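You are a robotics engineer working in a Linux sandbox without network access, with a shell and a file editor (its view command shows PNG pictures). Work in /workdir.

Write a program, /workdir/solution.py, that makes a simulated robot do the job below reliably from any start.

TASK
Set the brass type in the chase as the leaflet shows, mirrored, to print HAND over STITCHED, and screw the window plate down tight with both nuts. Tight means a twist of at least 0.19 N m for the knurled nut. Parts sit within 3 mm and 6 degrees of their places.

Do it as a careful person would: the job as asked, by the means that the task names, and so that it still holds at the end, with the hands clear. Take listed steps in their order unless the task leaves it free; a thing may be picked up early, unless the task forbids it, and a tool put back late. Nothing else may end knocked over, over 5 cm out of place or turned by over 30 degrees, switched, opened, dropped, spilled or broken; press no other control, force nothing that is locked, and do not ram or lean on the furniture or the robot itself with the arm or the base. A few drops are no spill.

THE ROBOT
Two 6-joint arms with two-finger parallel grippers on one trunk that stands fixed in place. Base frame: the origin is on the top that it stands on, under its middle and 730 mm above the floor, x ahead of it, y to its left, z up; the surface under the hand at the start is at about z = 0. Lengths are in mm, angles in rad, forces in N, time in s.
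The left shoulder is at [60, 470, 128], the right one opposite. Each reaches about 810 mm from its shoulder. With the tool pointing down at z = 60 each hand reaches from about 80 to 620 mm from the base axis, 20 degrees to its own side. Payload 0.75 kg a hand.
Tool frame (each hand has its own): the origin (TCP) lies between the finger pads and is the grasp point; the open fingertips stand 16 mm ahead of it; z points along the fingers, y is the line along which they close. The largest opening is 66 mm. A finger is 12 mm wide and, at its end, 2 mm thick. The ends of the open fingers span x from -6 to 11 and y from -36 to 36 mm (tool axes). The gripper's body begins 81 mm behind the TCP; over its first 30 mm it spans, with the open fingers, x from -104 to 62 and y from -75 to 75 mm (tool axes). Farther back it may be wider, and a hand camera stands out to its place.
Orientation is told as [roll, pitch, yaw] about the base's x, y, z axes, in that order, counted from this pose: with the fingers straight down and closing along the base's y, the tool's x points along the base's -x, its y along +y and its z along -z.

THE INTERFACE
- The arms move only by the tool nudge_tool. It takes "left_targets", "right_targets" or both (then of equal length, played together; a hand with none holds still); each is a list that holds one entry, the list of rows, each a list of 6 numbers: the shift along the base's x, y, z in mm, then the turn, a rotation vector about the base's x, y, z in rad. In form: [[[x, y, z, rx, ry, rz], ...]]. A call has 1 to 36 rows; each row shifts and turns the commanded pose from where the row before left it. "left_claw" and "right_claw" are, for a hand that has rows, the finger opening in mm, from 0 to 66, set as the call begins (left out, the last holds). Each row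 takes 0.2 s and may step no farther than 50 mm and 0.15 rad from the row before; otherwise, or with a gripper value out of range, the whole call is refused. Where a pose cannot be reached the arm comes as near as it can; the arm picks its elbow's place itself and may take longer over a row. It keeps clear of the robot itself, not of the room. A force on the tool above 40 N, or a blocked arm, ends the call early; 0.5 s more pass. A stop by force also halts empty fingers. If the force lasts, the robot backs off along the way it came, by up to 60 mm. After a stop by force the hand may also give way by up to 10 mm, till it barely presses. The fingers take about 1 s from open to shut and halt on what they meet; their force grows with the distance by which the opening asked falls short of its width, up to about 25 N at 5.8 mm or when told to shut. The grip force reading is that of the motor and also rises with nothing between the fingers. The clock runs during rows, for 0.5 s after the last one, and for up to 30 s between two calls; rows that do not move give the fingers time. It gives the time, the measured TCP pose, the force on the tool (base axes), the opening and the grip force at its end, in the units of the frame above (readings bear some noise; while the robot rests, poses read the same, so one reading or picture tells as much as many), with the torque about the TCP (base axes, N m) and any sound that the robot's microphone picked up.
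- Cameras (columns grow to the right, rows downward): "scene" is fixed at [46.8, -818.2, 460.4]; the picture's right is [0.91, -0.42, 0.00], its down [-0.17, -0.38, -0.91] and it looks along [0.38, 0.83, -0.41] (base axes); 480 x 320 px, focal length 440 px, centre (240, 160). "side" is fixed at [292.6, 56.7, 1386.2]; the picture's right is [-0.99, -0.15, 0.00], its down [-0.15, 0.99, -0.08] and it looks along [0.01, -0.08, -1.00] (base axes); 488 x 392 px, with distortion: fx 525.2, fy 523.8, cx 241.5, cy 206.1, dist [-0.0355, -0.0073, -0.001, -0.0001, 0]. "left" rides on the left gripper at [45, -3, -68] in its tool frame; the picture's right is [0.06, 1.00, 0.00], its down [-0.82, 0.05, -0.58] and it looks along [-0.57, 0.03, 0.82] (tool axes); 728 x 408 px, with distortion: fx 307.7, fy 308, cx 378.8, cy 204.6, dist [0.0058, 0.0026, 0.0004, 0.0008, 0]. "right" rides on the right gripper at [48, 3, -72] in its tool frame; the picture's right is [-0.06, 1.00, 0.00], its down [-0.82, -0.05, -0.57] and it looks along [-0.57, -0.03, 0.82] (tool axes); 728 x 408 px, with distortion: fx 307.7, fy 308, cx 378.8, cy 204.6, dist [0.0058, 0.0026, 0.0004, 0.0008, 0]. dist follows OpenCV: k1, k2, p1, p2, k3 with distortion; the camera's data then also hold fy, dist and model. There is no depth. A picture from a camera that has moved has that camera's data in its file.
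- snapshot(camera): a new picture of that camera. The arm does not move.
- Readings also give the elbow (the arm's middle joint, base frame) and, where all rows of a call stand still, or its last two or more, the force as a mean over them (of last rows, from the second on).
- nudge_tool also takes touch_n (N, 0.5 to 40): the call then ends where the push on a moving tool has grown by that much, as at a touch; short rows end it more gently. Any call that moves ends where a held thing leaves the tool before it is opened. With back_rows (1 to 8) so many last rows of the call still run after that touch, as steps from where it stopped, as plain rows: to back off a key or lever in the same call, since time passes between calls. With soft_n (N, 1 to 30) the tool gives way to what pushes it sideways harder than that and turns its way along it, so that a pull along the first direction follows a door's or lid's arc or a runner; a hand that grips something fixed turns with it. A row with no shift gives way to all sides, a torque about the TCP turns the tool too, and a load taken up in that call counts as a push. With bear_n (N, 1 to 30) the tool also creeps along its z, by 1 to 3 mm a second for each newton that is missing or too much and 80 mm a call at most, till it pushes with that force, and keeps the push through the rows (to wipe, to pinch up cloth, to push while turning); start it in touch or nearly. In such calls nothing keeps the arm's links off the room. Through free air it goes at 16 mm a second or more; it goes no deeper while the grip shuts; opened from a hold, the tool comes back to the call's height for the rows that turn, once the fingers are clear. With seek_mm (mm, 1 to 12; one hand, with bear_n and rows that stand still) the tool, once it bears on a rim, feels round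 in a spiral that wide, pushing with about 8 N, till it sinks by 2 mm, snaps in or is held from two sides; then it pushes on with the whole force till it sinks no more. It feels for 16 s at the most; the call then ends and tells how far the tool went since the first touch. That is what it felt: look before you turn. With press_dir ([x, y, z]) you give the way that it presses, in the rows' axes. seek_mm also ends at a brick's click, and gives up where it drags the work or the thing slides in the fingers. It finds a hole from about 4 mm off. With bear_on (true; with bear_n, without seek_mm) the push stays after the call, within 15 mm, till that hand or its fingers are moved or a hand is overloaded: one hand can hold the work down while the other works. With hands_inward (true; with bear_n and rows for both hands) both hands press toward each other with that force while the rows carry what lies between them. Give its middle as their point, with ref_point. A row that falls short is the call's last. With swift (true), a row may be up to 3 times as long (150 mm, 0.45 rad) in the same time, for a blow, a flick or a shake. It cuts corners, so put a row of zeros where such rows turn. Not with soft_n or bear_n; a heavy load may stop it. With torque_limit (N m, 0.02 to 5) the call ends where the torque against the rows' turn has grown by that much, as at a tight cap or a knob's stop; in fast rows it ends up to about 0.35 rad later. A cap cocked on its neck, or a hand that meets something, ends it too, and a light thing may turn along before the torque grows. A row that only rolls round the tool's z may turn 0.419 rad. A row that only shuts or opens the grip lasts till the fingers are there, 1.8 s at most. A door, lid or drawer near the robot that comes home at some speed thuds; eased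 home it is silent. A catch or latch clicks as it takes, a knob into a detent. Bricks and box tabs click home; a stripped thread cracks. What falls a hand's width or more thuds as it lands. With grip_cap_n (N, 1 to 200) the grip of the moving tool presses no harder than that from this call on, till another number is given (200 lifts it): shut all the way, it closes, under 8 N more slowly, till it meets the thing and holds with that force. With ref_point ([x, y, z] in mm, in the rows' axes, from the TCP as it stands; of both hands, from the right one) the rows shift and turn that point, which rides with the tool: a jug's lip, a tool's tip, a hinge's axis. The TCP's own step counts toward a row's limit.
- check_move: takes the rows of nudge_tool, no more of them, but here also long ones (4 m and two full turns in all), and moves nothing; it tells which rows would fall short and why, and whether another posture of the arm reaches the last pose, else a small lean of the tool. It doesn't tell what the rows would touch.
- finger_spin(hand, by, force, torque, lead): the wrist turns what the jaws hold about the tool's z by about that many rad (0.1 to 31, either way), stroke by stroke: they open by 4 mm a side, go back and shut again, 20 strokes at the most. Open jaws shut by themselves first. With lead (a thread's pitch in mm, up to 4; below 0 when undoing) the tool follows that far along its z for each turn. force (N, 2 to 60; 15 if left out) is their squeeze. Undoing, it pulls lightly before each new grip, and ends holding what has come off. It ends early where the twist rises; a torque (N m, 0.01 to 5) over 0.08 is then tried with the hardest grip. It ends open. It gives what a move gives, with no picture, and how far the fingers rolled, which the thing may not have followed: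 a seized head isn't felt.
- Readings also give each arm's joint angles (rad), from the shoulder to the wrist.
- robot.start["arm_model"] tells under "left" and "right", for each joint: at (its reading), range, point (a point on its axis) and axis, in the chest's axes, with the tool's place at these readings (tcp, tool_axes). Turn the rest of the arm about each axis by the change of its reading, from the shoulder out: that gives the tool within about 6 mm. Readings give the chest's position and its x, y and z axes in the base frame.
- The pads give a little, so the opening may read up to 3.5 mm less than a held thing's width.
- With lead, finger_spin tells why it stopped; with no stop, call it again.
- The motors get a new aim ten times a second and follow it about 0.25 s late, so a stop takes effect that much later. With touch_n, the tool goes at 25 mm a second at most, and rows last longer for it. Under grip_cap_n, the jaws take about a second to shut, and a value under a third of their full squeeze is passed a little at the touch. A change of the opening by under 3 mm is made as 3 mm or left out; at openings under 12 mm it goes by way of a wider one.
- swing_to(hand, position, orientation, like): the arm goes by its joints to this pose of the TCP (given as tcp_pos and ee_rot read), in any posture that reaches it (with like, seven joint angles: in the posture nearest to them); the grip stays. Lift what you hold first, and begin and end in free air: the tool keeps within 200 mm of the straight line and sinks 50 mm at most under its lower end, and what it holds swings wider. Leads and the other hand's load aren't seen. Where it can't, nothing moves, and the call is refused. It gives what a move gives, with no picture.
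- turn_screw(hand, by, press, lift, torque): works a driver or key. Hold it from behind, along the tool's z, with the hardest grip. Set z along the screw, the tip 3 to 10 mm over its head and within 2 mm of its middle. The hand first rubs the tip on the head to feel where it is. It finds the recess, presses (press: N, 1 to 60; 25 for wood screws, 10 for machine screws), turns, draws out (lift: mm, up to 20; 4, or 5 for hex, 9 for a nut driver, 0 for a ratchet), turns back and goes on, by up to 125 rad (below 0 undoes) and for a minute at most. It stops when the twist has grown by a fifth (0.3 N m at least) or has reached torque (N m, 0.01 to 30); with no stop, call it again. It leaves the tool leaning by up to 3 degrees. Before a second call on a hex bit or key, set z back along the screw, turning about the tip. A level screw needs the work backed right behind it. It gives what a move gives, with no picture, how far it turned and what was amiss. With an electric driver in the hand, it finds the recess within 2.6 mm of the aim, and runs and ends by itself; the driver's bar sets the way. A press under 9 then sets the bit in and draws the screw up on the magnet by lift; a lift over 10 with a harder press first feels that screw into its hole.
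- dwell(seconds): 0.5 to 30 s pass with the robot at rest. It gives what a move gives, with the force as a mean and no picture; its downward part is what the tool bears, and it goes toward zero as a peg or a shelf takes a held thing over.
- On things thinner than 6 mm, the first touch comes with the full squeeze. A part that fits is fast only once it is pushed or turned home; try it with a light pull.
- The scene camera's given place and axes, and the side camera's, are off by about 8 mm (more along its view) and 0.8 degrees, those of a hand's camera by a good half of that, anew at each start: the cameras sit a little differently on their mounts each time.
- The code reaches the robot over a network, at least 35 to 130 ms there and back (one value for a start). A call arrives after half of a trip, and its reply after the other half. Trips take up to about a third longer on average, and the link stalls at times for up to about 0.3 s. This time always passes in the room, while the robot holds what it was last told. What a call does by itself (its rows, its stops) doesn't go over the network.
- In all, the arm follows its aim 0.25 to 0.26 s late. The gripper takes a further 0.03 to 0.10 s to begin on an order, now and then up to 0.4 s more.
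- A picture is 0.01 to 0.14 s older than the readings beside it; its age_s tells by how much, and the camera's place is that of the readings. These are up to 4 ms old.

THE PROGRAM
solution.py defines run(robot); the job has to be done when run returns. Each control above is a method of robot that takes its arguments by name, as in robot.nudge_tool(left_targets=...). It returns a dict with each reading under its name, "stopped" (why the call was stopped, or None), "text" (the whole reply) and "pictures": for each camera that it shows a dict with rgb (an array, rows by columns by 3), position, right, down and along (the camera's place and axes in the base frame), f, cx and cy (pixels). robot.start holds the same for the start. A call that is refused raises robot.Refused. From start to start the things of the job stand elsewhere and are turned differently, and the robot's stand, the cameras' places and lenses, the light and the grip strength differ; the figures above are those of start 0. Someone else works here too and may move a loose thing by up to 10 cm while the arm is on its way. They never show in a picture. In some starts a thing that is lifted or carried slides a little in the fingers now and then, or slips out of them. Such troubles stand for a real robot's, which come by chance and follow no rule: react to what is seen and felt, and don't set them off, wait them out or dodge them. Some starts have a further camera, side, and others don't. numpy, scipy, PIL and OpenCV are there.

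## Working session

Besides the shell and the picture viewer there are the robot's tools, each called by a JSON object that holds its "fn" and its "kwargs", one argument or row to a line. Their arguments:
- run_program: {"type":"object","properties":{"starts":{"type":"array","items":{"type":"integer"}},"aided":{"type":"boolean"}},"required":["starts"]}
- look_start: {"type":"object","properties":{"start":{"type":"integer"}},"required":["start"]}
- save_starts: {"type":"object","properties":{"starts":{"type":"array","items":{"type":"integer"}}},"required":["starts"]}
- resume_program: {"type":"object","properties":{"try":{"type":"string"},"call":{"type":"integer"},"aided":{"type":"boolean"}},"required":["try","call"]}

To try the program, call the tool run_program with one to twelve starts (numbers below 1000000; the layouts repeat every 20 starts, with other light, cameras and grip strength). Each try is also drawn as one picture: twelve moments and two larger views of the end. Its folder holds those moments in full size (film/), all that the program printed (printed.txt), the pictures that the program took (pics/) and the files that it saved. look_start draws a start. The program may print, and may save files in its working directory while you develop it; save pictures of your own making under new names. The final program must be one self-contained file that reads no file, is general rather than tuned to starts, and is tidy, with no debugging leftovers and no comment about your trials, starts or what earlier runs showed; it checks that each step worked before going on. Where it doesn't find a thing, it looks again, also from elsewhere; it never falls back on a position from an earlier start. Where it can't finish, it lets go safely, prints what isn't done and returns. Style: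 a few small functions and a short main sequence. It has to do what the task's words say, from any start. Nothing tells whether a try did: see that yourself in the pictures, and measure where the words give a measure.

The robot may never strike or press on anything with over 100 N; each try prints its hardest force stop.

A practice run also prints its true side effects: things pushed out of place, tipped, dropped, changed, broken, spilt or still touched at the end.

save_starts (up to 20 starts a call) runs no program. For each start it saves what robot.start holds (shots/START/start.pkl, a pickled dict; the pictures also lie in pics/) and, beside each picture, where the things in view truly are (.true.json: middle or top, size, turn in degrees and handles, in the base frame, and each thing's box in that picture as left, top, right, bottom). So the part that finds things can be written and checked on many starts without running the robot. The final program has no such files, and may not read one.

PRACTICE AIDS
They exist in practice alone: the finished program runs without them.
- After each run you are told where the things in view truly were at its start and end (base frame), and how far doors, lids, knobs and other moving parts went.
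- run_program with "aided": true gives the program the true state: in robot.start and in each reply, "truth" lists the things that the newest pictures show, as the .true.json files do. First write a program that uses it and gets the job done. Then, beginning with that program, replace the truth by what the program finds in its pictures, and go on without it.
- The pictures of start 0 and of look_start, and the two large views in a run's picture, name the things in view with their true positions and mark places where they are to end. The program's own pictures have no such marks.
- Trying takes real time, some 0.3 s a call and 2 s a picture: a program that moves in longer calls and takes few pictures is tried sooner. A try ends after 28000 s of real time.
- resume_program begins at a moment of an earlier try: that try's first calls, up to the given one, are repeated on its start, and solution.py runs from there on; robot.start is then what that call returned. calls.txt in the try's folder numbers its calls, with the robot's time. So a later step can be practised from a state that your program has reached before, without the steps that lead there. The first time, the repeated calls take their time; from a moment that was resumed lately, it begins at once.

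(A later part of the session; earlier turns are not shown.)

{"fn": "run_program", "kwargs": {
  "starts": [0,3],
  "aided": true
}}

```text
start 0: the program ran to its end; ended at 575 s after 516 calls; force stops 5, the hardest at 44 N; side effects: stamp type is still touched; picture: runs/011_start0/film.png
truly, at the start (base frame, mm): type chase middle [337.0, -60.0, 29.0], turned -91.0 degrees; letter a block middle [290.0, 284.0, 27.0], turned 79.0 degrees; letter c block middle [426.0, 287.0, 27.0], turned 152.0 degrees; letter d block middle [344.0, 149.0, 27.0], turned 27.0 degrees; letter d block middle [458.0, -35.0, 27.0], turned 97.0 degrees; letter e block middle [338.0, 267.0, 27.0], turned 74.0 degrees; letter h block middle [454.0, 221.0, 27.0], turned 38.0 degrees; letter h block middle [459.0, 134.0, 27.0], turned -179.0 degrees; letter i block middle [400.0, 153.0, 27.0], turned 56.0 degrees; letter n block middle [457.0, -105.0, 27.0], turned 82.0 degrees; letter s block middle [291.0, -241.0, 27.0], turned 60.0 degrees; letter t block middle [382.0, -406.0, 27.0], turned 31.0 degrees; letter t block middle [384.0, -344.0, 27.0], turned -80.0 degrees; blank spacing block middle [421.0, -116.0, 25.0], turned -124.0 degrees; blank spacing block middle [451.0, -243.0, 25.0], turned -134.0 degrees; lozenge block middle [427.0, -363.0, 27.0], turned -58.0 degrees
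truly, at the end (base frame, mm): type chase middle [335.0, -81.0, 29.0], turned -92.0 degrees; letter a block middle [290.0, 284.0, 27.0], turned 79.0 degrees; letter c block middle [426.0, 287.0, 27.0], turned 152.0 degrees; letter d block middle [344.0, 149.0, 27.0], turned 27.0 degrees; letter d block middle [458.0, -36.0, 27.0], turned 97.0 degrees; letter e block middle [338.0, 267.0, 27.0], turned 74.0 degrees; letter h block middle [454.0, 221.0, 27.0], turned 38.0 degrees; letter h block middle [459.0, 133.0, 27.0], turned -179.0 degrees; letter i block middle [400.0, 153.0, 27.0], turned 56.0 degrees; letter n block middle [457.0, -106.0, 27.0], turned 82.0 degrees; letter s block middle [291.0, -242.0, 27.0], turned 60.0 degrees; letter t block middle [382.0, -406.0, 27.0], turned 31.0 degrees; letter t block middle [384.0, -344.0, 27.0], turned -80.0 degrees; blank spacing block middle [351.0, -135.0, 35.0], turned 87.0 degrees; blank spacing block middle [451.0, -243.0, 25.0], turned -134.0 degrees; lozenge block middle [356.0, -110.0, 60.0], turned -94.0 degrees
/181 C [333.7 -81.7  33.5 -90.8] F [ 4  4 18]
    v119 [ -0.2  -1.   23.1  -6.3 -18.9   1.1] q 0.50 0.74/198 C [333.7 -81.4  33.6 -90.7] F [ 2  0 16]
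    v120 [-12.1  -2.   19.5  -6.3  11.6  -1.1] q 0.57 0.65/206 C [333.7 -79.5  33.6 -90.5] F [ 4  2 15]
    v121 [-2.4 -2.9 12.4 -6.9 -9.9  1.3] q 0.55 0.69/206 C [333.9 -80.   34.  -90.6] F [1 4 4]
  ASIDE v126 * [ 400 -160   25   30] 1.00
  sight v127 * [ 400 -160   25   30] 1.00 -> * [ 399 -159   26 -150] 0.95
  pick right cost 0.12 direct 1 lean None op 28 hold [ 0.7  0.  27.3  0.  -0.   0. ]
   held v130 op 13.0 off [ 0.  -0.  -1.3 -0.   0.1  0.1]
    v131 [-10.4  -1.4  45.1  -6.3  -2.2  -0. ] q 0.67 0.77/203 C [333.1 -84.1  34.1 -91.3] F [-4 -4 -2]
    v132 [-3.  -4.  21.4 -5.8  1.  -0.7] q 0.72 0.82/187 C [333.6 -79.7  33.4 -90.4] F [ 1  5 18]
    v133 [ -7.2  -0.7  19.6  -5.7 -12.1   1.1] q 0.67 0.78/193 C [333.5 -79.6  33.7 -90.5] F [ 6  7 20]
    v134 [ -5.   -0.8  21.6  -6.9 -10.7   0.8] q 0.55 0.73/195 C [333.8 -79.3  33.9 -90.4] F [ 8  5 22]
    v135 [-8.3 -0.4 22.1 -6.3  1.  -0.3] q 0.66 0.72/221 C [333.6 -79.4  34.1 -90.4] F [ 6  2 18]
    v136 [-12.1  -0.3  21.9  -6.5   2.   -0.9] q 0.64 0.73/237 C [333.9 -79.6  34.  -90.4] F [11  3 36]
  ASIDE v140 * [ 400 -120   25  -30] 1.00
  sight v141 * [ 400 -120   25  -30] 1.00 -> * [ 397 -121   26  -32] 0.97
  pick right cost 0.16 direct 1 lean None op 28 hold [ 0.7  0.  27.3  0.  -0.   0. ]
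   held v145 op 13.0 off [ 0.1 -0.1 -0.5 -0.3  0.  -0. ]
    v146 [-12.   -3.1  46.9  -5.9  -2.1   0.3] q 0.69 0.79/207 C [333.1 -84.2  34.3 -91.4] F [ 5  6 -1]
    v147 [-11.3  -3.8  26.5  -5.3  -5.2   0.3] q 0.56 0.75/173 C [333.3 -84.   33.1 -91. ] F [ 1  7 26]
    v148 [-5.5 -4.1 23.7 -6.1 -2.8 -0.1] q 0.74 0.71/167 C [333.6 -82.   33.4 -90.7] F [-3  4 20]
    v149 [-10.7   4.8  20.1  -5.1 -10.8   0. ] q 0.70 0.65/190 C [333.6 -82.7  33.2 -90.9] F [ 9  6 36]
    v150 [-9.   2.1 21.7 -6.5  2.1 -1. ] q 0.61 0.65/205 C [333.4 -81.2  33.6 -90.7] F [11  6 24]
Traceback (most recent call last):
  File "solution.py", line 1437, in run
    try: globals().get("main", _run)(robot)
         ~~~~~~~~~~~~~~~~~~~~~~~~~~~^^^^^^^
  File "solution.py", line 1376, in run
    mount(bench)
    ~~~~~^^^^^^^
  File "solution.py", line 1409, in w
    r = f(*a, **k)
  File "solution.py", line 1367, in mount
    raise Unfinished(f"the {title(PARTS[bench.count])} could not be put in")
<run_path>.Unfinished: the lozenge could not be put in
END t=575 calls 365 views 151 real 1006 cpu 43

start 3: the program ran to its end; ended at 633 s after 520 calls; force stops 0; side effects: none; picture: runs/011_start3/film.png
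truly, at the start (base frame, mm): type chase middle [302.0, -2.0, 29.0], turned -90.0 degrees; letter a block middle [299.0, 296.0, 27.0], turned 116.0 degrees; letter c block middle [242.0, 278.0, 27.0], turned -12.0 degrees; letter d block middle [426.0, 1.0, 27.0], turned -55.0 degrees; letter d block middle [387.0, 212.0, 27.0], turned -133.0 degrees; letter e block middle [366.0, 253.0, 27.0], turned -3.0 degrees; letter h block middle [386.0, 319.0, 27.0], turned -171.0 degrees; letter h block middle [428.0, 80.0, 27.0], turned -45.0 degrees; letter i block middle [433.0, 123.0, 27.0], turned -24.0 degrees; letter n block middle [412.0, -208.0, 27.0], turned -90.0 degrees; letter s block middle [244.0, -184.0, 27.0], turned -154.0 degrees; letter t block middle [284.0, -278.0, 27.0], turned 159.0 degrees; letter t block middle [432.0, -313.0, 27.0], turned 18.0 degrees; blank spacing block middle [376.0, -15.0, 25.0], turned 118.0 degrees; blank spacing block middle [425.0, -124.0, 25.0], turned 63.0 degrees; lozenge block middle [383.0, -305.0, 27.0], turned -128.0 degrees
truly, at the end (base frame, mm): type chase middle [302.0, -3.0, 29.0], turned -90.0 degrees; letter a block middle [320.0, -12.0, 37.0], turned -90.0 degrees; letter c block middle [284.0, 4.0, 37.0], turned -91.0 degrees; letter d block middle [320.0, 18.0, 37.0], turned -90.0 degrees; letter d block middle [284.0, 50.0, 37.0], turned -90.0 degrees; letter e block middle [284.0, 33.0, 37.0], turned -91.0 degrees; letter h block middle [284.0, 18.0, 37.0], turned 89.0 degrees; letter h block middle [320.0, -26.0, 37.0], turned -90.0 degrees; letter i block middle [283.0, -26.0, 37.0], turned -90.0 degrees; letter n block middle [320.0, 3.0, 37.0], turned -90.0 degrees; letter s block middle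 [283.0, -56.0, 37.0], turned 90.0 degrees; letter t block middle [283.0, -41.0, 37.0], turned -90.0 degrees; letter t block middle [284.0, -11.0, 37.0], turned -91.0 degrees; blank spacing block middle [320.0, 48.0, 35.0], turned 89.0 degrees; blank spacing block middle [319.0, -56.0, 35.0], turned -90.0 degrees; lozenge block middle [320.0, 33.0, 37.0], turned 90.0 degrees
.2  0.2 -0.1 -0.9 -0.4] q 0.86/121
== H 13  t=538 view 151 real 872 cpu 41
  sight v151 H [ 379  313   20 -171] 0.92 -> H [ 381  312   26 -171] 0.94
  pick left cost 0.01 direct 1 lean None op 28 hold [ 0.7 -0.  27.3  0.   0.   0. ]
   held v155 op 12.9 off [-0.8 -0.2  0.2 -0.5  0.  -0.1]
    v156 [-7.  -2.7 43.6 -6.7  1.1 -0.2] q 0.78 0.73/408 C [292.9  -6.8  36.8 -92.1] F [-3  6 -2]
    v157 [-5.4 -6.1 11.5 -7.   0.5 -0.3] q 0.89 0.73/386 C [295.4  -5.6  36.2 -91.6] F [ 1 -1  1]
    v158 [-3.5 -2.7 12.  -6.8 -0.3  0.1] q 0.90 0.70/368 C [295.7  -5.3  37.  -91.6] F [ 4 -6 -1]
    v159 [-1.5  0.6  0.1 -0.5  0.2 -0.1] q 0.78 0.51/244 C [296.7  -6.1  35.7 -91.5] F [ 4 -5 -2]
    v160 None q 0.00 0.73/637 C [291.8  -5.6  36.7 -92.1] F [ 0 -1 -3]
   IN PLACE True [-0.5 -0.  -0.3  0.1 -0.4  0. ] q 0.81/128
== E 14  t=571 view 161 real 935 cpu 43
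  sight v161 E [361 247  31  -4] 0.86 -> E [360 246  28  -4] 0.92
  pick left cost 0.01 direct 1 lean None op 28 hold [ 0.7  0.  27.3  0.  -0.  -0. ]
   held v165 op 12.8 off [-1.5 -0.2 -1.2 -0.3  0.3 -0.1]
    v166 [-6.7 -3.6 44.7 -6.9  0.9 -0.2] q 0.78 0.75/408 C [292.3  -6.8  37.6 -91.9] F [-4  5 -1]
    v167 [-5.4 -6.  11.7 -6.8  0.2 -0.6] q 0.88 0.79/414 C [295.3  -5.4  36.9 -91.5] F [ 1 -1  1]
    v168 [-4.5 -2.2  8.9 -7.1  0.3  0.2] q 0.92 0.72/366 C [295.9  -5.1  37.3 -91.4] F [-3  5 -1]
    v169 [ 0.5  0.5  0.3 -0.5 -0.4  0. ] q 0.71 0.77/367 C [296.3  -4.1  35.4 -91.3] F [ 3 -3 -2]
    v170 None q 0.00 0.78/713 C [291.2  -5.9  36.3 -92. ] F [ 0 -1 -3]
   IN PLACE True [ 0.4  0.1  0.4 -0.1 -0.9 -0.5] q 0.83/124
== D 15  t=600 view 171 real 991 cpu 44
  sight v171 D [ 372  194   32 -135] 0.89 -> D [ 379  206   26 -133] 0.86
  pick left cost 0.07 direct 1 lean None op 28 hold [ 0.7  0.  27.3  0.   0.  -0. ]
   held v174 op 12.9 off [ 2.9 -0.2  0.6  0.5  0.   0.1]
    v175 [-6.7 -5.5 55.7 -6.2 -0.5  0.5] q 0.72 0.81/450 C [291.2  -7.5  38.  -91.8] F [-3  5 -2]
    v176 [-2.  -7.3 10.8 -6.7  0.5 -0.7] q 0.85 0.87/467 C [295.   -5.8  37.  -91.4] F [-3  4 -1]
    v177 [-6.9 -5.7  6.6 -7.2  0.7 -0. ] q 0.84 0.87/471 C [295.3  -5.4  37.6 -91.3] F [1 0 2]
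    v178 [-6.1 -3.5  7.9 -6.7  0.4  0.1] q 0.84 0.84/451 C [294.7  -5.5  37.6 -91.5] F [1 0 1]
    v179 [ 0.6  0.3  2.6 -0.6 -0.6 -0.2] q 0.89 0.71/351 C [295.8  -4.4  35.8 -91.3] F [ 3 -2  1]
    v180 None q 0.00 0.79/795 C [290.6  -6.2  37.1 -91.9] F [ 0  0 -3]
   IN PLACE True [-0.2 -0.2 -0.8  0.2 -0.9  0.2] q 0.82/125
END t=633 calls 338 views 181 real 1052 cpu 46
```

```bash
cd /workdir && ls && wc -l src/*.py && ls runs | tail -20
```

```text
Ms.pkl
P.txt
__pycache__
b1.py
b2.py
b3.py
base0.py
base1.py
build.sh
chase_bench.pkl
crop.py
dev.py
e1.py
e2.py
e3.py
ed.py
f1.py
f2.py
fg.npy
fing.pkl
g1.py
g2.py
gl1.py
gl2.py
kin.py
log.py
m1.py
m2.py
m3.py
m4.py
mask1.npy
mont.py
p1.py
pics
q1.py
q2.py
q3.py
q4.py
q5.py
r1.py
r2.py
runs
sheet.py
shots
solution.py
src
src_009
src_old
start0
t1.py
t2.py
t3.py
t4.py
t5.py
t6.py
t7.py
t8.py
tab.py
v1.py
v2.py
v3.py
view
vis0.py
   88 src/a_geom.py
   76 src/b_shapes.py
  104 src/c_parts.py
  156 src/d_view.py
  167 src/e_find.py
  170 src/f_arm.py
  151 src/g_bench.py
  164 src/h_plan.py
  160 src/i_move.py
   55 src/j_set.py
    8 src/k_clamp.py
   77 src/w_main.py
 1376 total
002_start1
003_start1
004_start1
005_start1
006_start10
006_start13
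006_start16
006_start5
007_start1
008_start1
009_start1
009_start2
010_start2
011_start0
011_start3
```

```bash
cd /workdir && cat src/a_geom.py src/b_shapes.py src/c_parts.py src/d_view.py
```

```text
from collections import namedtuple

import cv2
import numpy as np
from scipy.spatial.transform import Rotation

PI = np.pi
X, Y, Z = np.eye(3)
HANDS = ("left", "right")
Thing = namedtuple("Thing", "name pose quality view", defaults=(0, None))


class Trouble(Exception):
    """A step did not go as it should."""


class ChaseLost(Trouble):
    """The chase does not show where it was."""


class Unfinished(Exception):
    """The job cannot be finished."""


# ---------------------------------------------------------------- geometry

def rot(vector):
    return cv2.Rodrigues(np.asarray(vector, float))[0]


def rotvec(matrix):
    return Rotation.from_matrix(matrix[:3, :3]).as_rotvec()


def frame(axes=np.eye(3), origin=(0, 0, 0)):
    pose = np.eye(4)
    pose[:3, :3], pose[:3, 3] = axes, origin
    return pose


def shift(x=0.0, y=0.0, z=0.0):
    return frame(origin=(x, y, z))


def turn(vector):
    return frame(rot(vector))


def inv(pose):
    return frame(pose[:3, :3].T, -pose[:3, :3].T @ pose[:3, 3])


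def apply(pose, points):
    return np.asarray(points, float) @ pose[:3, :3].T + pose[:3, 3]


def moved(pose, step):
    """The pose shifted by step[:3] and turned by step[3:] about its origin, in base axes."""
    return frame(rot(step[3:]) @ pose[:3, :3], pose[:3, 3] + step[:3])


def between(a, b):
    """The step that takes pose a to pose b."""
    return np.r_[b[:3, 3] - a[:3, 3], rotvec(b[:3, :3] @ a[:3, :3].T)]


def norm(vector):
    return np.linalg.norm(vector, axis=-1)


def unit(vector):
    return vector / np.maximum(norm(vector), 1e-9)[..., None]


def heading(pose):
    return np.arctan2(pose[1, 0], pose[0, 0])


def wrap(angle, period=2 * PI):
    return (angle + period / 2) % period - period / 2


def upright(x, y, z, yaw):
    return frame(rot(Z * yaw), (x, y, z))


def grid(*axes):
    return np.stack(np.meshgrid(*axes, indexing="ij"), -1).reshape(-1, len(axes))


# ---------------------------------------------------------------- shapes

# An edge between two materials shows in the first colour channel in which their levels differ.
CHANNELS = np.array([[.4, -1.1, .2], [.5, .5, -1], [1, -.5, -.5], [-1.5, 2, -.5], [.33, .33, .33]])
DARK, GOLD, RED, GREEN, LIGHT = range(5)
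GROUND, BRASS, GILT, INK, STEEL, PIT, ALLOY, BLACK = range(8)
LEVELS = np.array([[0, 0, 0, 1, 1], [0, 1, 0, 0, 0], [0, 1, 0, 0, 1], [0, 0, 0, 0, 1],
                   [0, 0, 0, 0, 1], [0, 0, 0, 0, 0], [0, 0, 0, 0, 2], [1, 0, 0, 0, 0]])


def box(x0, x1, y0, y1):
    return np.array([[x0, y0], [x1, y0], [x1, y1], [x0, y1]], float)


def circle(radius, x=0.0, corners=20):
    angle = np.arange(corners) * 2 * PI / corners
    return np.c_[x + radius * np.cos(angle), radius * np.sin(angle)]


def along(a, b, step):
    """Points on a segment, clear of its ends, each with the segment's direction."""
    length = norm(b - a)
    count = max(1, int(length / step))
    share = (np.arange(count) + 0.5) / count
    return np.c_[a + share[:, None] * (b - a), np.tile((b - a) / length, (count, 1))]


def outline(polygon, z, step):
    ring = np.c_[polygon, np.full(len(polygon), z)]
    return np.vstack([along(a, b, step) for a, b in zip(ring, np.roll(ring, -1, 0))])


class Shape:
    """Upright prisms (polygon, bottom, top, top material, side material) and marks on level faces."""

    def __init__(self, prisms, step):
        self.parts, edges = [], [np.zeros((0, 6))]
        for polygon, low, high, top, side in prisms:
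            sides = np.c_[unit(np.roll(polygon, -1, 0) - polygon) @ [[0, -1], [1, 0]], np.zeros(len(polygon))]
            offsets = np.r_[(sides[:, :2] * polygon).sum(1), high, -low]
            middle = np.r_[polygon.mean(0), (low + high) / 2]
            radius = np.hypot(norm(polygon - middle[:2]).max(), (high - low) / 2)
            self.parts.append((middle, radius, np.vstack([sides, Z, -Z]), offsets, np.r_[[side] * len(sides), top, side]))
            edges += [outline(polygon, low, step), outline(polygon, high, step)]
            edges += [along(np.r_[p, low], np.r_[p, high], step) for p in polygon]
        self.edges, self.marks = np.vstack(edges), np.zeros((0, 8))

    def mark(self, points, channel, facing=1):
        """Add an outline on a face that looks up or down. Seen from outside, the channel is higher on its left."""
        self.marks = np.vstack([self.marks, np.c_[points, np.tile([channel, facing], (len(points), 1))]])
        return self

    def add(self, other, offset):
        self.parts += [(middle + offset, radius, normals, offsets + normals @ offset, materials)
                       for middle, radius, normals, offsets, materials in other.parts]
        self.edges = np.vstack([self.edges, other.edges[::2] + np.r_[offset, 0, 0, 0]])
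        self.marks = np.vstack([self.marks, other.marks[::2] + np.r_[offset, 0, 0, 0, 0, 0]])


def cast(eye, rays, bodies):
    """Distance to the first surface along each ray, and its material."""
    depth, material = np.full(len(rays), 1e4), np.full(len(rays), GROUND)
    for shape, pose in bodies:
        start, local = apply(inv(pose), eye), rays @ pose[:3, :3]
        for middle, radius, normals, offsets, materials in shape.parts:
            near = np.flatnonzero((local @ (middle - start)) ** 2 > norm(middle - start) ** 2 - radius ** 2)
            slope = local[near] @ normals.T
            reach = (offsets - normals @ start) / np.where(abs(slope) < 1e-9, 1e-9, slope)
            entries = np.where(slope < -1e-9, reach, -1e9)
            face, entry = entries.argmax(1), entries.max(1)
            hit = (entry < np.where(slope >= -1e-9, reach, 1e9).min(1)) & (entry > 0) & (entry < depth[near])
            lit = np.where((materials == BRASS) & (normals @ pose[2, :3] > 0.85), GILT, materials)
            depth[near[hit]], material[near[hit]] = entry[hit], lit[face[hit]]
    return depth, material


# ---------------------------------------------------------------- the parts

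# Outlines of the mirrored faces in about tenths of a millimetre: x y x y ..., holes after a bar.
GLYPHS = {
    "A": "-56 -53 -33 -53 -19 -25 19 -25 33 -53 56 -53 10 53 -9 53|-10 -5 0 17 11 -5",
    "C": "-51 -43 -32 -51 -10 -53 15 -49 35 -37 48 -19 52 0 47 21 35 36 15 49 -10 53 -32 51 -51 43 -51 21 -31 "
         "30 -12 33 7 30 22 18 28 0 22 -18 7 -30 -12 -33 -31 -30 -51 -21",
    "D": "54 -53 54 53 5 53 -19 48 -38 35 -50 18 -54 0 -50 -19 -38 -36 -19 -48 5 -53|"
         "30 -33 5 -33 -15 -27 -26 -15 -30 0 -26 15 -15 27 5 33 30 33",
    "E": "34 -53 34 53 -33 53 -33 33 11 33 11 10 -32 10 -32 -10 11 -10 11 -33 -34 -33 -34 -53",
    "H": "50 -53 50 53 26 53 26 11 -26 11 -26 53 -50 53 -50 -53 -26 -53 -26 -11 26 -11 26 -53",
    "I": "12 -53 12 53 -12 53 -12 -53",
    "N": "54 -53 54 53 33 53 -32 -15 -32 53 -54 53 -54 -53 -33 -53 32 15 32 -53",
    "S": "32 -43 32 -18 16 -30 3 -33 -7 -32 -11 -24 -6 -15 26 6 33 24 28 39 16 49 0 53 -14 51 -30 44 -30 21 "
         "-13 31 -2 33 7 31 10 24 5 16 -25 -3 -33 -24 -28 -41 -15 -50 0 -53 15 -51",
    "T": "12 -53 12 33 49 33 49 53 -49 53 -49 33 -12 33 -12 -53",
    "*": "0 -53 53 0 0 53 -53 0",
    "_": "",
}
GLYPHS = {name: [np.array(ring.split(), float).reshape(-1, 2) / 9.8 for ring in text.split("|") if ring]
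          for name, text in GLYPHS.items()}
BLANK, UNREAD, NUT, PLATE = "_", "?", "nut", "plate"
HALF_WAY_ROUND = [*"HINS*", BLANK, UNREAD, PLATE]
TYPE = "_*HAND*_" + "STITCHED"  # the far row, then the near one, each from right to left
STUD, FACE = 99.0, 23.1
PARTS = [*TYPE, PLATE, NUT, NUT]
SEATS = [shift(52.9 - 15 * k, y, -5) for y in (18, -18) for k in range(8)]  # each part's pose in the chase
SEATS += [shift(), shift(STUD, 0, 7.5), shift(-STUD, 0, 7.5)]
FOOT, BODY = box(-7.35, 7.35, -9.8, 9.8), box(-7.35, 7.35, -6.95, 6.95)


def body_top(name):
    return 18.5 if name == BLANK else 20.9


def block_shape(name, stretch=1.0):
    """A type block: x along the row, y across it, the origin under the foot."""
    shape = Shape([(FOOT * (stretch, 1), 0, 5.2, BRASS, BRASS),
                   (BODY * (stretch, 1), 5.2, body_top(name), BRASS if name == BLANK else INK, BRASS)], 1.2)
    for ring in GLYPHS.get(name, []):
        shape.mark(outline(ring, FACE, 1.2), LIGHT)
    return shape


def chase_shape(count):
    """The chase with so many parts: x to the right, y away from the red stripe, the origin amid its top."""
    walls = [box(-117.6, -60.9, -38, 38), box(60.9, 117.6, -38, 38), box(-60.9, 60.9, -38, -28.6),
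             box(-60.9, 60.9, -7.2, 7.2), box(-60.9, 60.9, 28.6, 38)]
    prisms = [(wall, -5, 0, STEEL, PIT) for wall in walls] + [(box(-117.6, 117.6, -38, 38), -15, -5, PIT, PIT)]
    shape = Shape(prisms, 2.0).mark(outline(box(-50, 50, -36.5, -32.2), 0.1, 2.0), RED)
    shape.edges = shape.edges[shape.edges[:, 2] == 0]
    for name, seat in zip(PARTS[:count], SEATS):
        shape.add(block_shape(name, 1.021) if name in TYPE else SHAPES[name], seat[:3, 3])
    return shape


def plate_shape():
    """The window plate, with the axes of the chase and the origin in the middle of its underside."""
    bars = [box(-113, -60.6, -28.8, 28.8), box(60.6, 113, -28.8, 28.8), box(-60.6, 60.6, -28.8, -25.5),
            box(-60.6, 60.6, -10.4, 10.4), box(-60.6, 60.6, 25.5, 28.8)]
    shape = Shape([(bar, 0, 3, ALLOY, GROUND) for bar in bars], 2.0)
    for x in (-STUD, STUD):
        shape.mark(outline(circle(3.65, x)[::-1], 3, 1.0), LIGHT)
    return shape


def nut_shape():
    """A knurled nut, the origin in its middle."""
    shape = Shape([(circle(13, corners=32), -4.5, 4.5, BLACK, BLACK)], 1.2)
    return shape.mark(outline(circle(3.5)[::-1], 4.5, 1), LIGHT).mark(outline(circle(3.5), -4.5, 1), LIGHT, -1)


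def finger_shape(opening):
    """The edges of the two fingers in the hand's frame."""
    shape = Shape([], 1.0)
    for side in (-1, 1):
        outer, tip, heel, inner = finger_corners(opening, side)
        for a, b in ((outer, tip), (tip, heel), (heel, inner)):
            shape.mark(along(b, a, 1.5) if side > 0 else along(a, b, 1.5), LIGHT)
    return shape


def finger_corners(opening, side):
    """A finger's outline as the hand's camera sees it."""
    return np.array([[-12.2, 9.9, 2.8], [-8.9, 0.1, -16], [1.3, -0.1, -15.45], [12.4, 3.0, 14.5]]) * [1, side, 1] \
        + Y * side * opening / 2


SHAPES = {**{name: block_shape(name) for name in [*GLYPHS, UNREAD]}, NUT: nut_shape(), PLATE: plate_shape()}
CHASES = [chase_shape(count) for count in range(len(PARTS) + 1)]


def corners(thing):
    return apply(thing.pose, SHAPES[thing.name].edges[:, :3])


def middle_of(thing):
    return apply(thing.pose, Z * {NUT: 0, PLATE: 1.5}.get(thing.name, 10))


def stands(thing):
    return thing.pose[2, 2] > 0.92


# ---------------------------------------------------------------- pictures

def sample(image, pixels):
    flat = np.asarray(pixels, np.float32).reshape(-1, 2)
    rows = np.zeros((-(-len(flat) // 1024) * 1024 or 1024, 2), np.float32)
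    rows[:len(flat)] = flat
    values = cv2.remap(image, rows.reshape(-1, 1024, 2), None, cv2.INTER_LINEAR, borderMode=cv2.BORDER_REPLICATE)
    return values.reshape(len(rows), -1)[:len(flat)].reshape(np.shape(pixels)[:-1] + image.shape[2:])


def camera_pose(picture):
    axes = np.array([picture["right"], picture["down"], picture["along"]]).T
    return frame(rot(rotvec(axes)), picture["position"])


class View:
    """A hand camera's picture, undistorted and colour balanced, with the poses of the camera and the hand."""

    def __init__(self, picture, hand, mount):
        self.focal = np.array([picture["f"], picture.get("fy", picture["f"])])
        self.centre = np.array([picture["cx"], picture["cy"]])
        matrix = np.r_[np.c_[np.diag(self.focal), self.centre], [Z]]
        rgb = cv2.undistort(picture["rgb"], matrix, np.asarray(picture.get("dist", np.zeros(5)), float))
        rgb = cv2.GaussianBlur(rgb.astype(np.float32), (0, 0), 0.6)
        few = rgb[8:-8:4, 8:-8:4].reshape(-1, 3)
        tint = few / (few.mean(1, keepdims=True) + 1)
        grey = few[(abs(tint[:, 1] - tint[:, ::2].mean(1)) < 0.08) & (abs(tint[:, 0] - tint[:, 2]) < 0.3)].mean(0)
        self.rgb = rgb * np.float32(grey.mean() / grey * 100 / np.median(rgb[8:110:4, 8:-8:4].mean(2)))
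        self.size = np.array(rgb.shape[1::-1])
        self.hidden = np.zeros(rgb.shape[:2], np.uint8)
        self.hand, self.pose = hand, hand @ mount

    def hide_fingers(self, opening):
        for side in (-1, 1):
            outer, tip, heel, inner = finger_corners(opening, side)
            ring = self.project(apply(self.hand, [outer + Y * side * 300, outer, tip, heel, 2.3 * inner - 1.3 * heel]))
            self.hide(np.vstack([ring, [ring[-1, 0], 2000], [ring[0, 0], 2000]]))
        return self

    def hide(self, ring):
        ring = ring.round().astype(np.int32)
        cv2.polylines(cv2.fillPoly(self.hidden, [ring], 1), [ring], True, 1, 5)

    def silhouette(self, thing):
        return cv2.convexHull(self.project(corners(thing)).astype(np.float32))[:, 0]

    @property
    def eye(self):
        return self.pose[:3, 3]

    def project(self, points):
        local = apply(inv(self.pose), points)
        return local[..., :2] / np.maximum(local[..., 2:], 1) * self.focal + self.centre

    def rays(self, pixels):
        flat = (np.asarray(pixels, float) - self.centre) / self.focal
        return unit(np.concatenate([flat, np.ones_like(flat[..., :1])], -1) @ self.pose[:3, :3].T)

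    def on_level(self, pixels, z):
        rays = self.rays(pixels)
        return self.eye + rays * (z - self.eye[2]) / np.minimum(rays[..., 2:], -0.05)

    def shows(self, pixels):
        inside = ((pixels > (9, 6)) & (pixels < self.size - 9)).all(-1)
        return inside & (sample(self.hidden, pixels) == 0)

    def mat(self, points):
        """For each point: 1 where the green mat shows, -1 where something else does, 0 where nothing does."""
        pixels = self.project(points)
        colour = sample(self.rgb, pixels)
        return np.where(colour[..., 1] > 1.2 * colour[..., 0], 1, -1) * self.shows(pixels)


def expected_edges(view, shape, pose, others, hidden_too=False):
    """The shape's points that should show as edges, with the picture's normal and colour channel for each."""
    local = np.vstack([np.pad(shape.edges, ((0, 0), (0, 2))), shape.marks])
    if not hidden_too:
        local = local[view.shows(view.project(apply(pose, local[:, :3])))]
    points, ways, facing = apply(pose, local[:, :3]), local[:, 3:6] @ pose[:3, :3].T, local[:, 7]
    pixels, distance = view.project(points), norm(points - view.eye)
    normals = unit(view.project(points + 0.2 * ways) - pixels) @ [[0, -1], [1, 0]]
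    rays = view.rays(np.vstack([pixels + 0.7 * normals, pixels - 0.7 * normals, pixels]))
    depth, material = (a.reshape(3, -1) for a in cast(view.eye, rays, [(shape, pose), *others]))
    contrast = LEVELS[material[0]] - LEVELS[material[1]]
    channel = (contrast != 0).argmax(1)
    sign = np.sign(contrast[np.arange(len(points)), channel]) * (abs(depth[:2] - distance).min(0) < 4)
    sign = np.where(facing, facing * ((view.eye - points) @ pose[:3, 2]) > 0.25 * distance, sign)
    keep = (sign != 0) & (depth[2] > distance - 0.3)
    return local[keep, :3], (normals * sign[:, None])[keep], np.where(facing, local[:, 6], channel)[keep].astype(int)


def find_edges(view, pixels, normals, channel, span):
    """Offset along each normal of the clearest step in colour within the span, and whether it is one."""
    offsets = np.arange(-span - 1, span + 1.01, 0.5)
    sideways = normals @ [[0, 1], [-1, 0]]
    spots = pixels[:, None] + normals[:, None] * offsets[:, None]
    colour = np.mean([sample(view.rgb, spots + s * sideways[:, None]) for s in (-1.5, 0, 1.5)], 0)
    profile = np.einsum("nkc,nc->nk", colour, CHANNELS[channel])
    rise, middles = profile[:, 3:] - profile[:, :-3], (offsets[3:] + offsets[:-3]) / 2
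    best = np.clip((rise * (1 - 0.4 * (middles / (span + 1)) ** 2)).argmax(1), 1, len(middles) - 2)
    a, b, c = (rise[np.arange(len(best)), best + k] for k in (-1, 0, 1))
    offset = middles[best] + 0.25 * np.clip((a - c) / np.minimum(a - 2 * b + c, -1e-6), -2, 2)
    strong = b > 3 + 0.04 * colour.mean((1, 2))
    return offset, strong & view.shows(pixels + normals * offset[:, None])


def fit(view, shape, guess, spread, others=(), spans=(5, 3, 2, 2), axes=np.eye(3)):
    """Move the shape onto its edges in the picture. The spread is that of the guess, along and about the axes.

    Returns the pose, the share of the expected edge points that were found, and their number.
    """
    pose, stiffness = guess, np.kron(np.eye(2), axes) / spread @ (np.kron(np.eye(2), axes) / spread).T
    for span in spans:
        local, normals, channel = expected_edges(view, shape, pose, others)
        if len(local) < 12:
            return pose, 0.0, 0
        pixels = view.project(apply(pose, local))
        offset, valid = find_edges(view, pixels, normals, channel, span)
        targets = pixels + normals * offset[:, None]
        for scale in (span / 2, span / 4, span / 5):
            points = apply(pose, local)
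            pixels = view.project(points)
            error = ((targets - pixels) * normals).sum(1)
            slope = np.stack([((view.project(points + 0.1 * a) - pixels) * normals).sum(1) for a in (X, Y, Z)], 1) * 10
            jacobian = np.c_[slope, np.cross(points - pose[:3, 3], slope)]
            weighted = jacobian.T * (valid / (1 + (error / scale) ** 2) / max(1, scale) ** 2)
            pull = weighted @ error + stiffness @ between(pose, guess)
            pose = moved(pose, np.linalg.solve(weighted @ jacobian + stiffness, pull))
    found = valid & (abs(error) < 0.8)
    return pose, found.mean(), found.sum()


def search(view, shape, guess, reach, step, turns=(0,), others=()):
    """The few poses, within reach of the guess along the base's axes and at one of the turns, with the best edges."""
    local, normals, channel = expected_edges(view, shape, guess, others, hidden_too=True)
    shifts = grid(*[np.linspace(-r, r, 2 * round(r / step) + 1) for r in reach])
    near = view.shows(view.project(apply(guess, local) + grid(*[[-r, r] for r in reach])[:, None])).any(0)
    groups = [np.flatnonzero(near & (np.arctan2(*normals.T) % PI // (PI / 6) == k)) for k in range(6)]
    some = np.concatenate([group[::len(group) // 60 + 1] for group in groups])
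    if not len(some):
        return [guess]
    blur = 0.5 * step * view.focal[0] / norm(guess[:3, 3] - view.eye)
    colours, scores, best = cv2.GaussianBlur(view.rgb, (0, 0), blur), [], []
    poses = [moved(guess, np.r_[0, 0, 0, 0, 0, angle]) for angle in turns]
    for pose in poses:
        pixels = view.project(apply(pose, local[some]) + shifts[:, None])
        rise = sample(colours, pixels + 1.3 * blur * normals[some]) - sample(colours, pixels - 1.3 * blur * normals[some])
        scores.append((np.clip((rise * CHANNELS[channel[some]]).sum(-1), -8, 10) * view.shows(pixels)).sum(1))
    scores, ray = np.array(scores), unit(guess[:3, 3] - view.eye)
    for _ in range(4):
        angle, k = np.unravel_index(scores.argmax(), scores.shape)
        best.append(shift(*shifts[k]) @ poses[angle])
        scores[:, norm(np.cross(shifts - shifts[k], ray)) < 2.5 * step] = -np.inf
    return best
```

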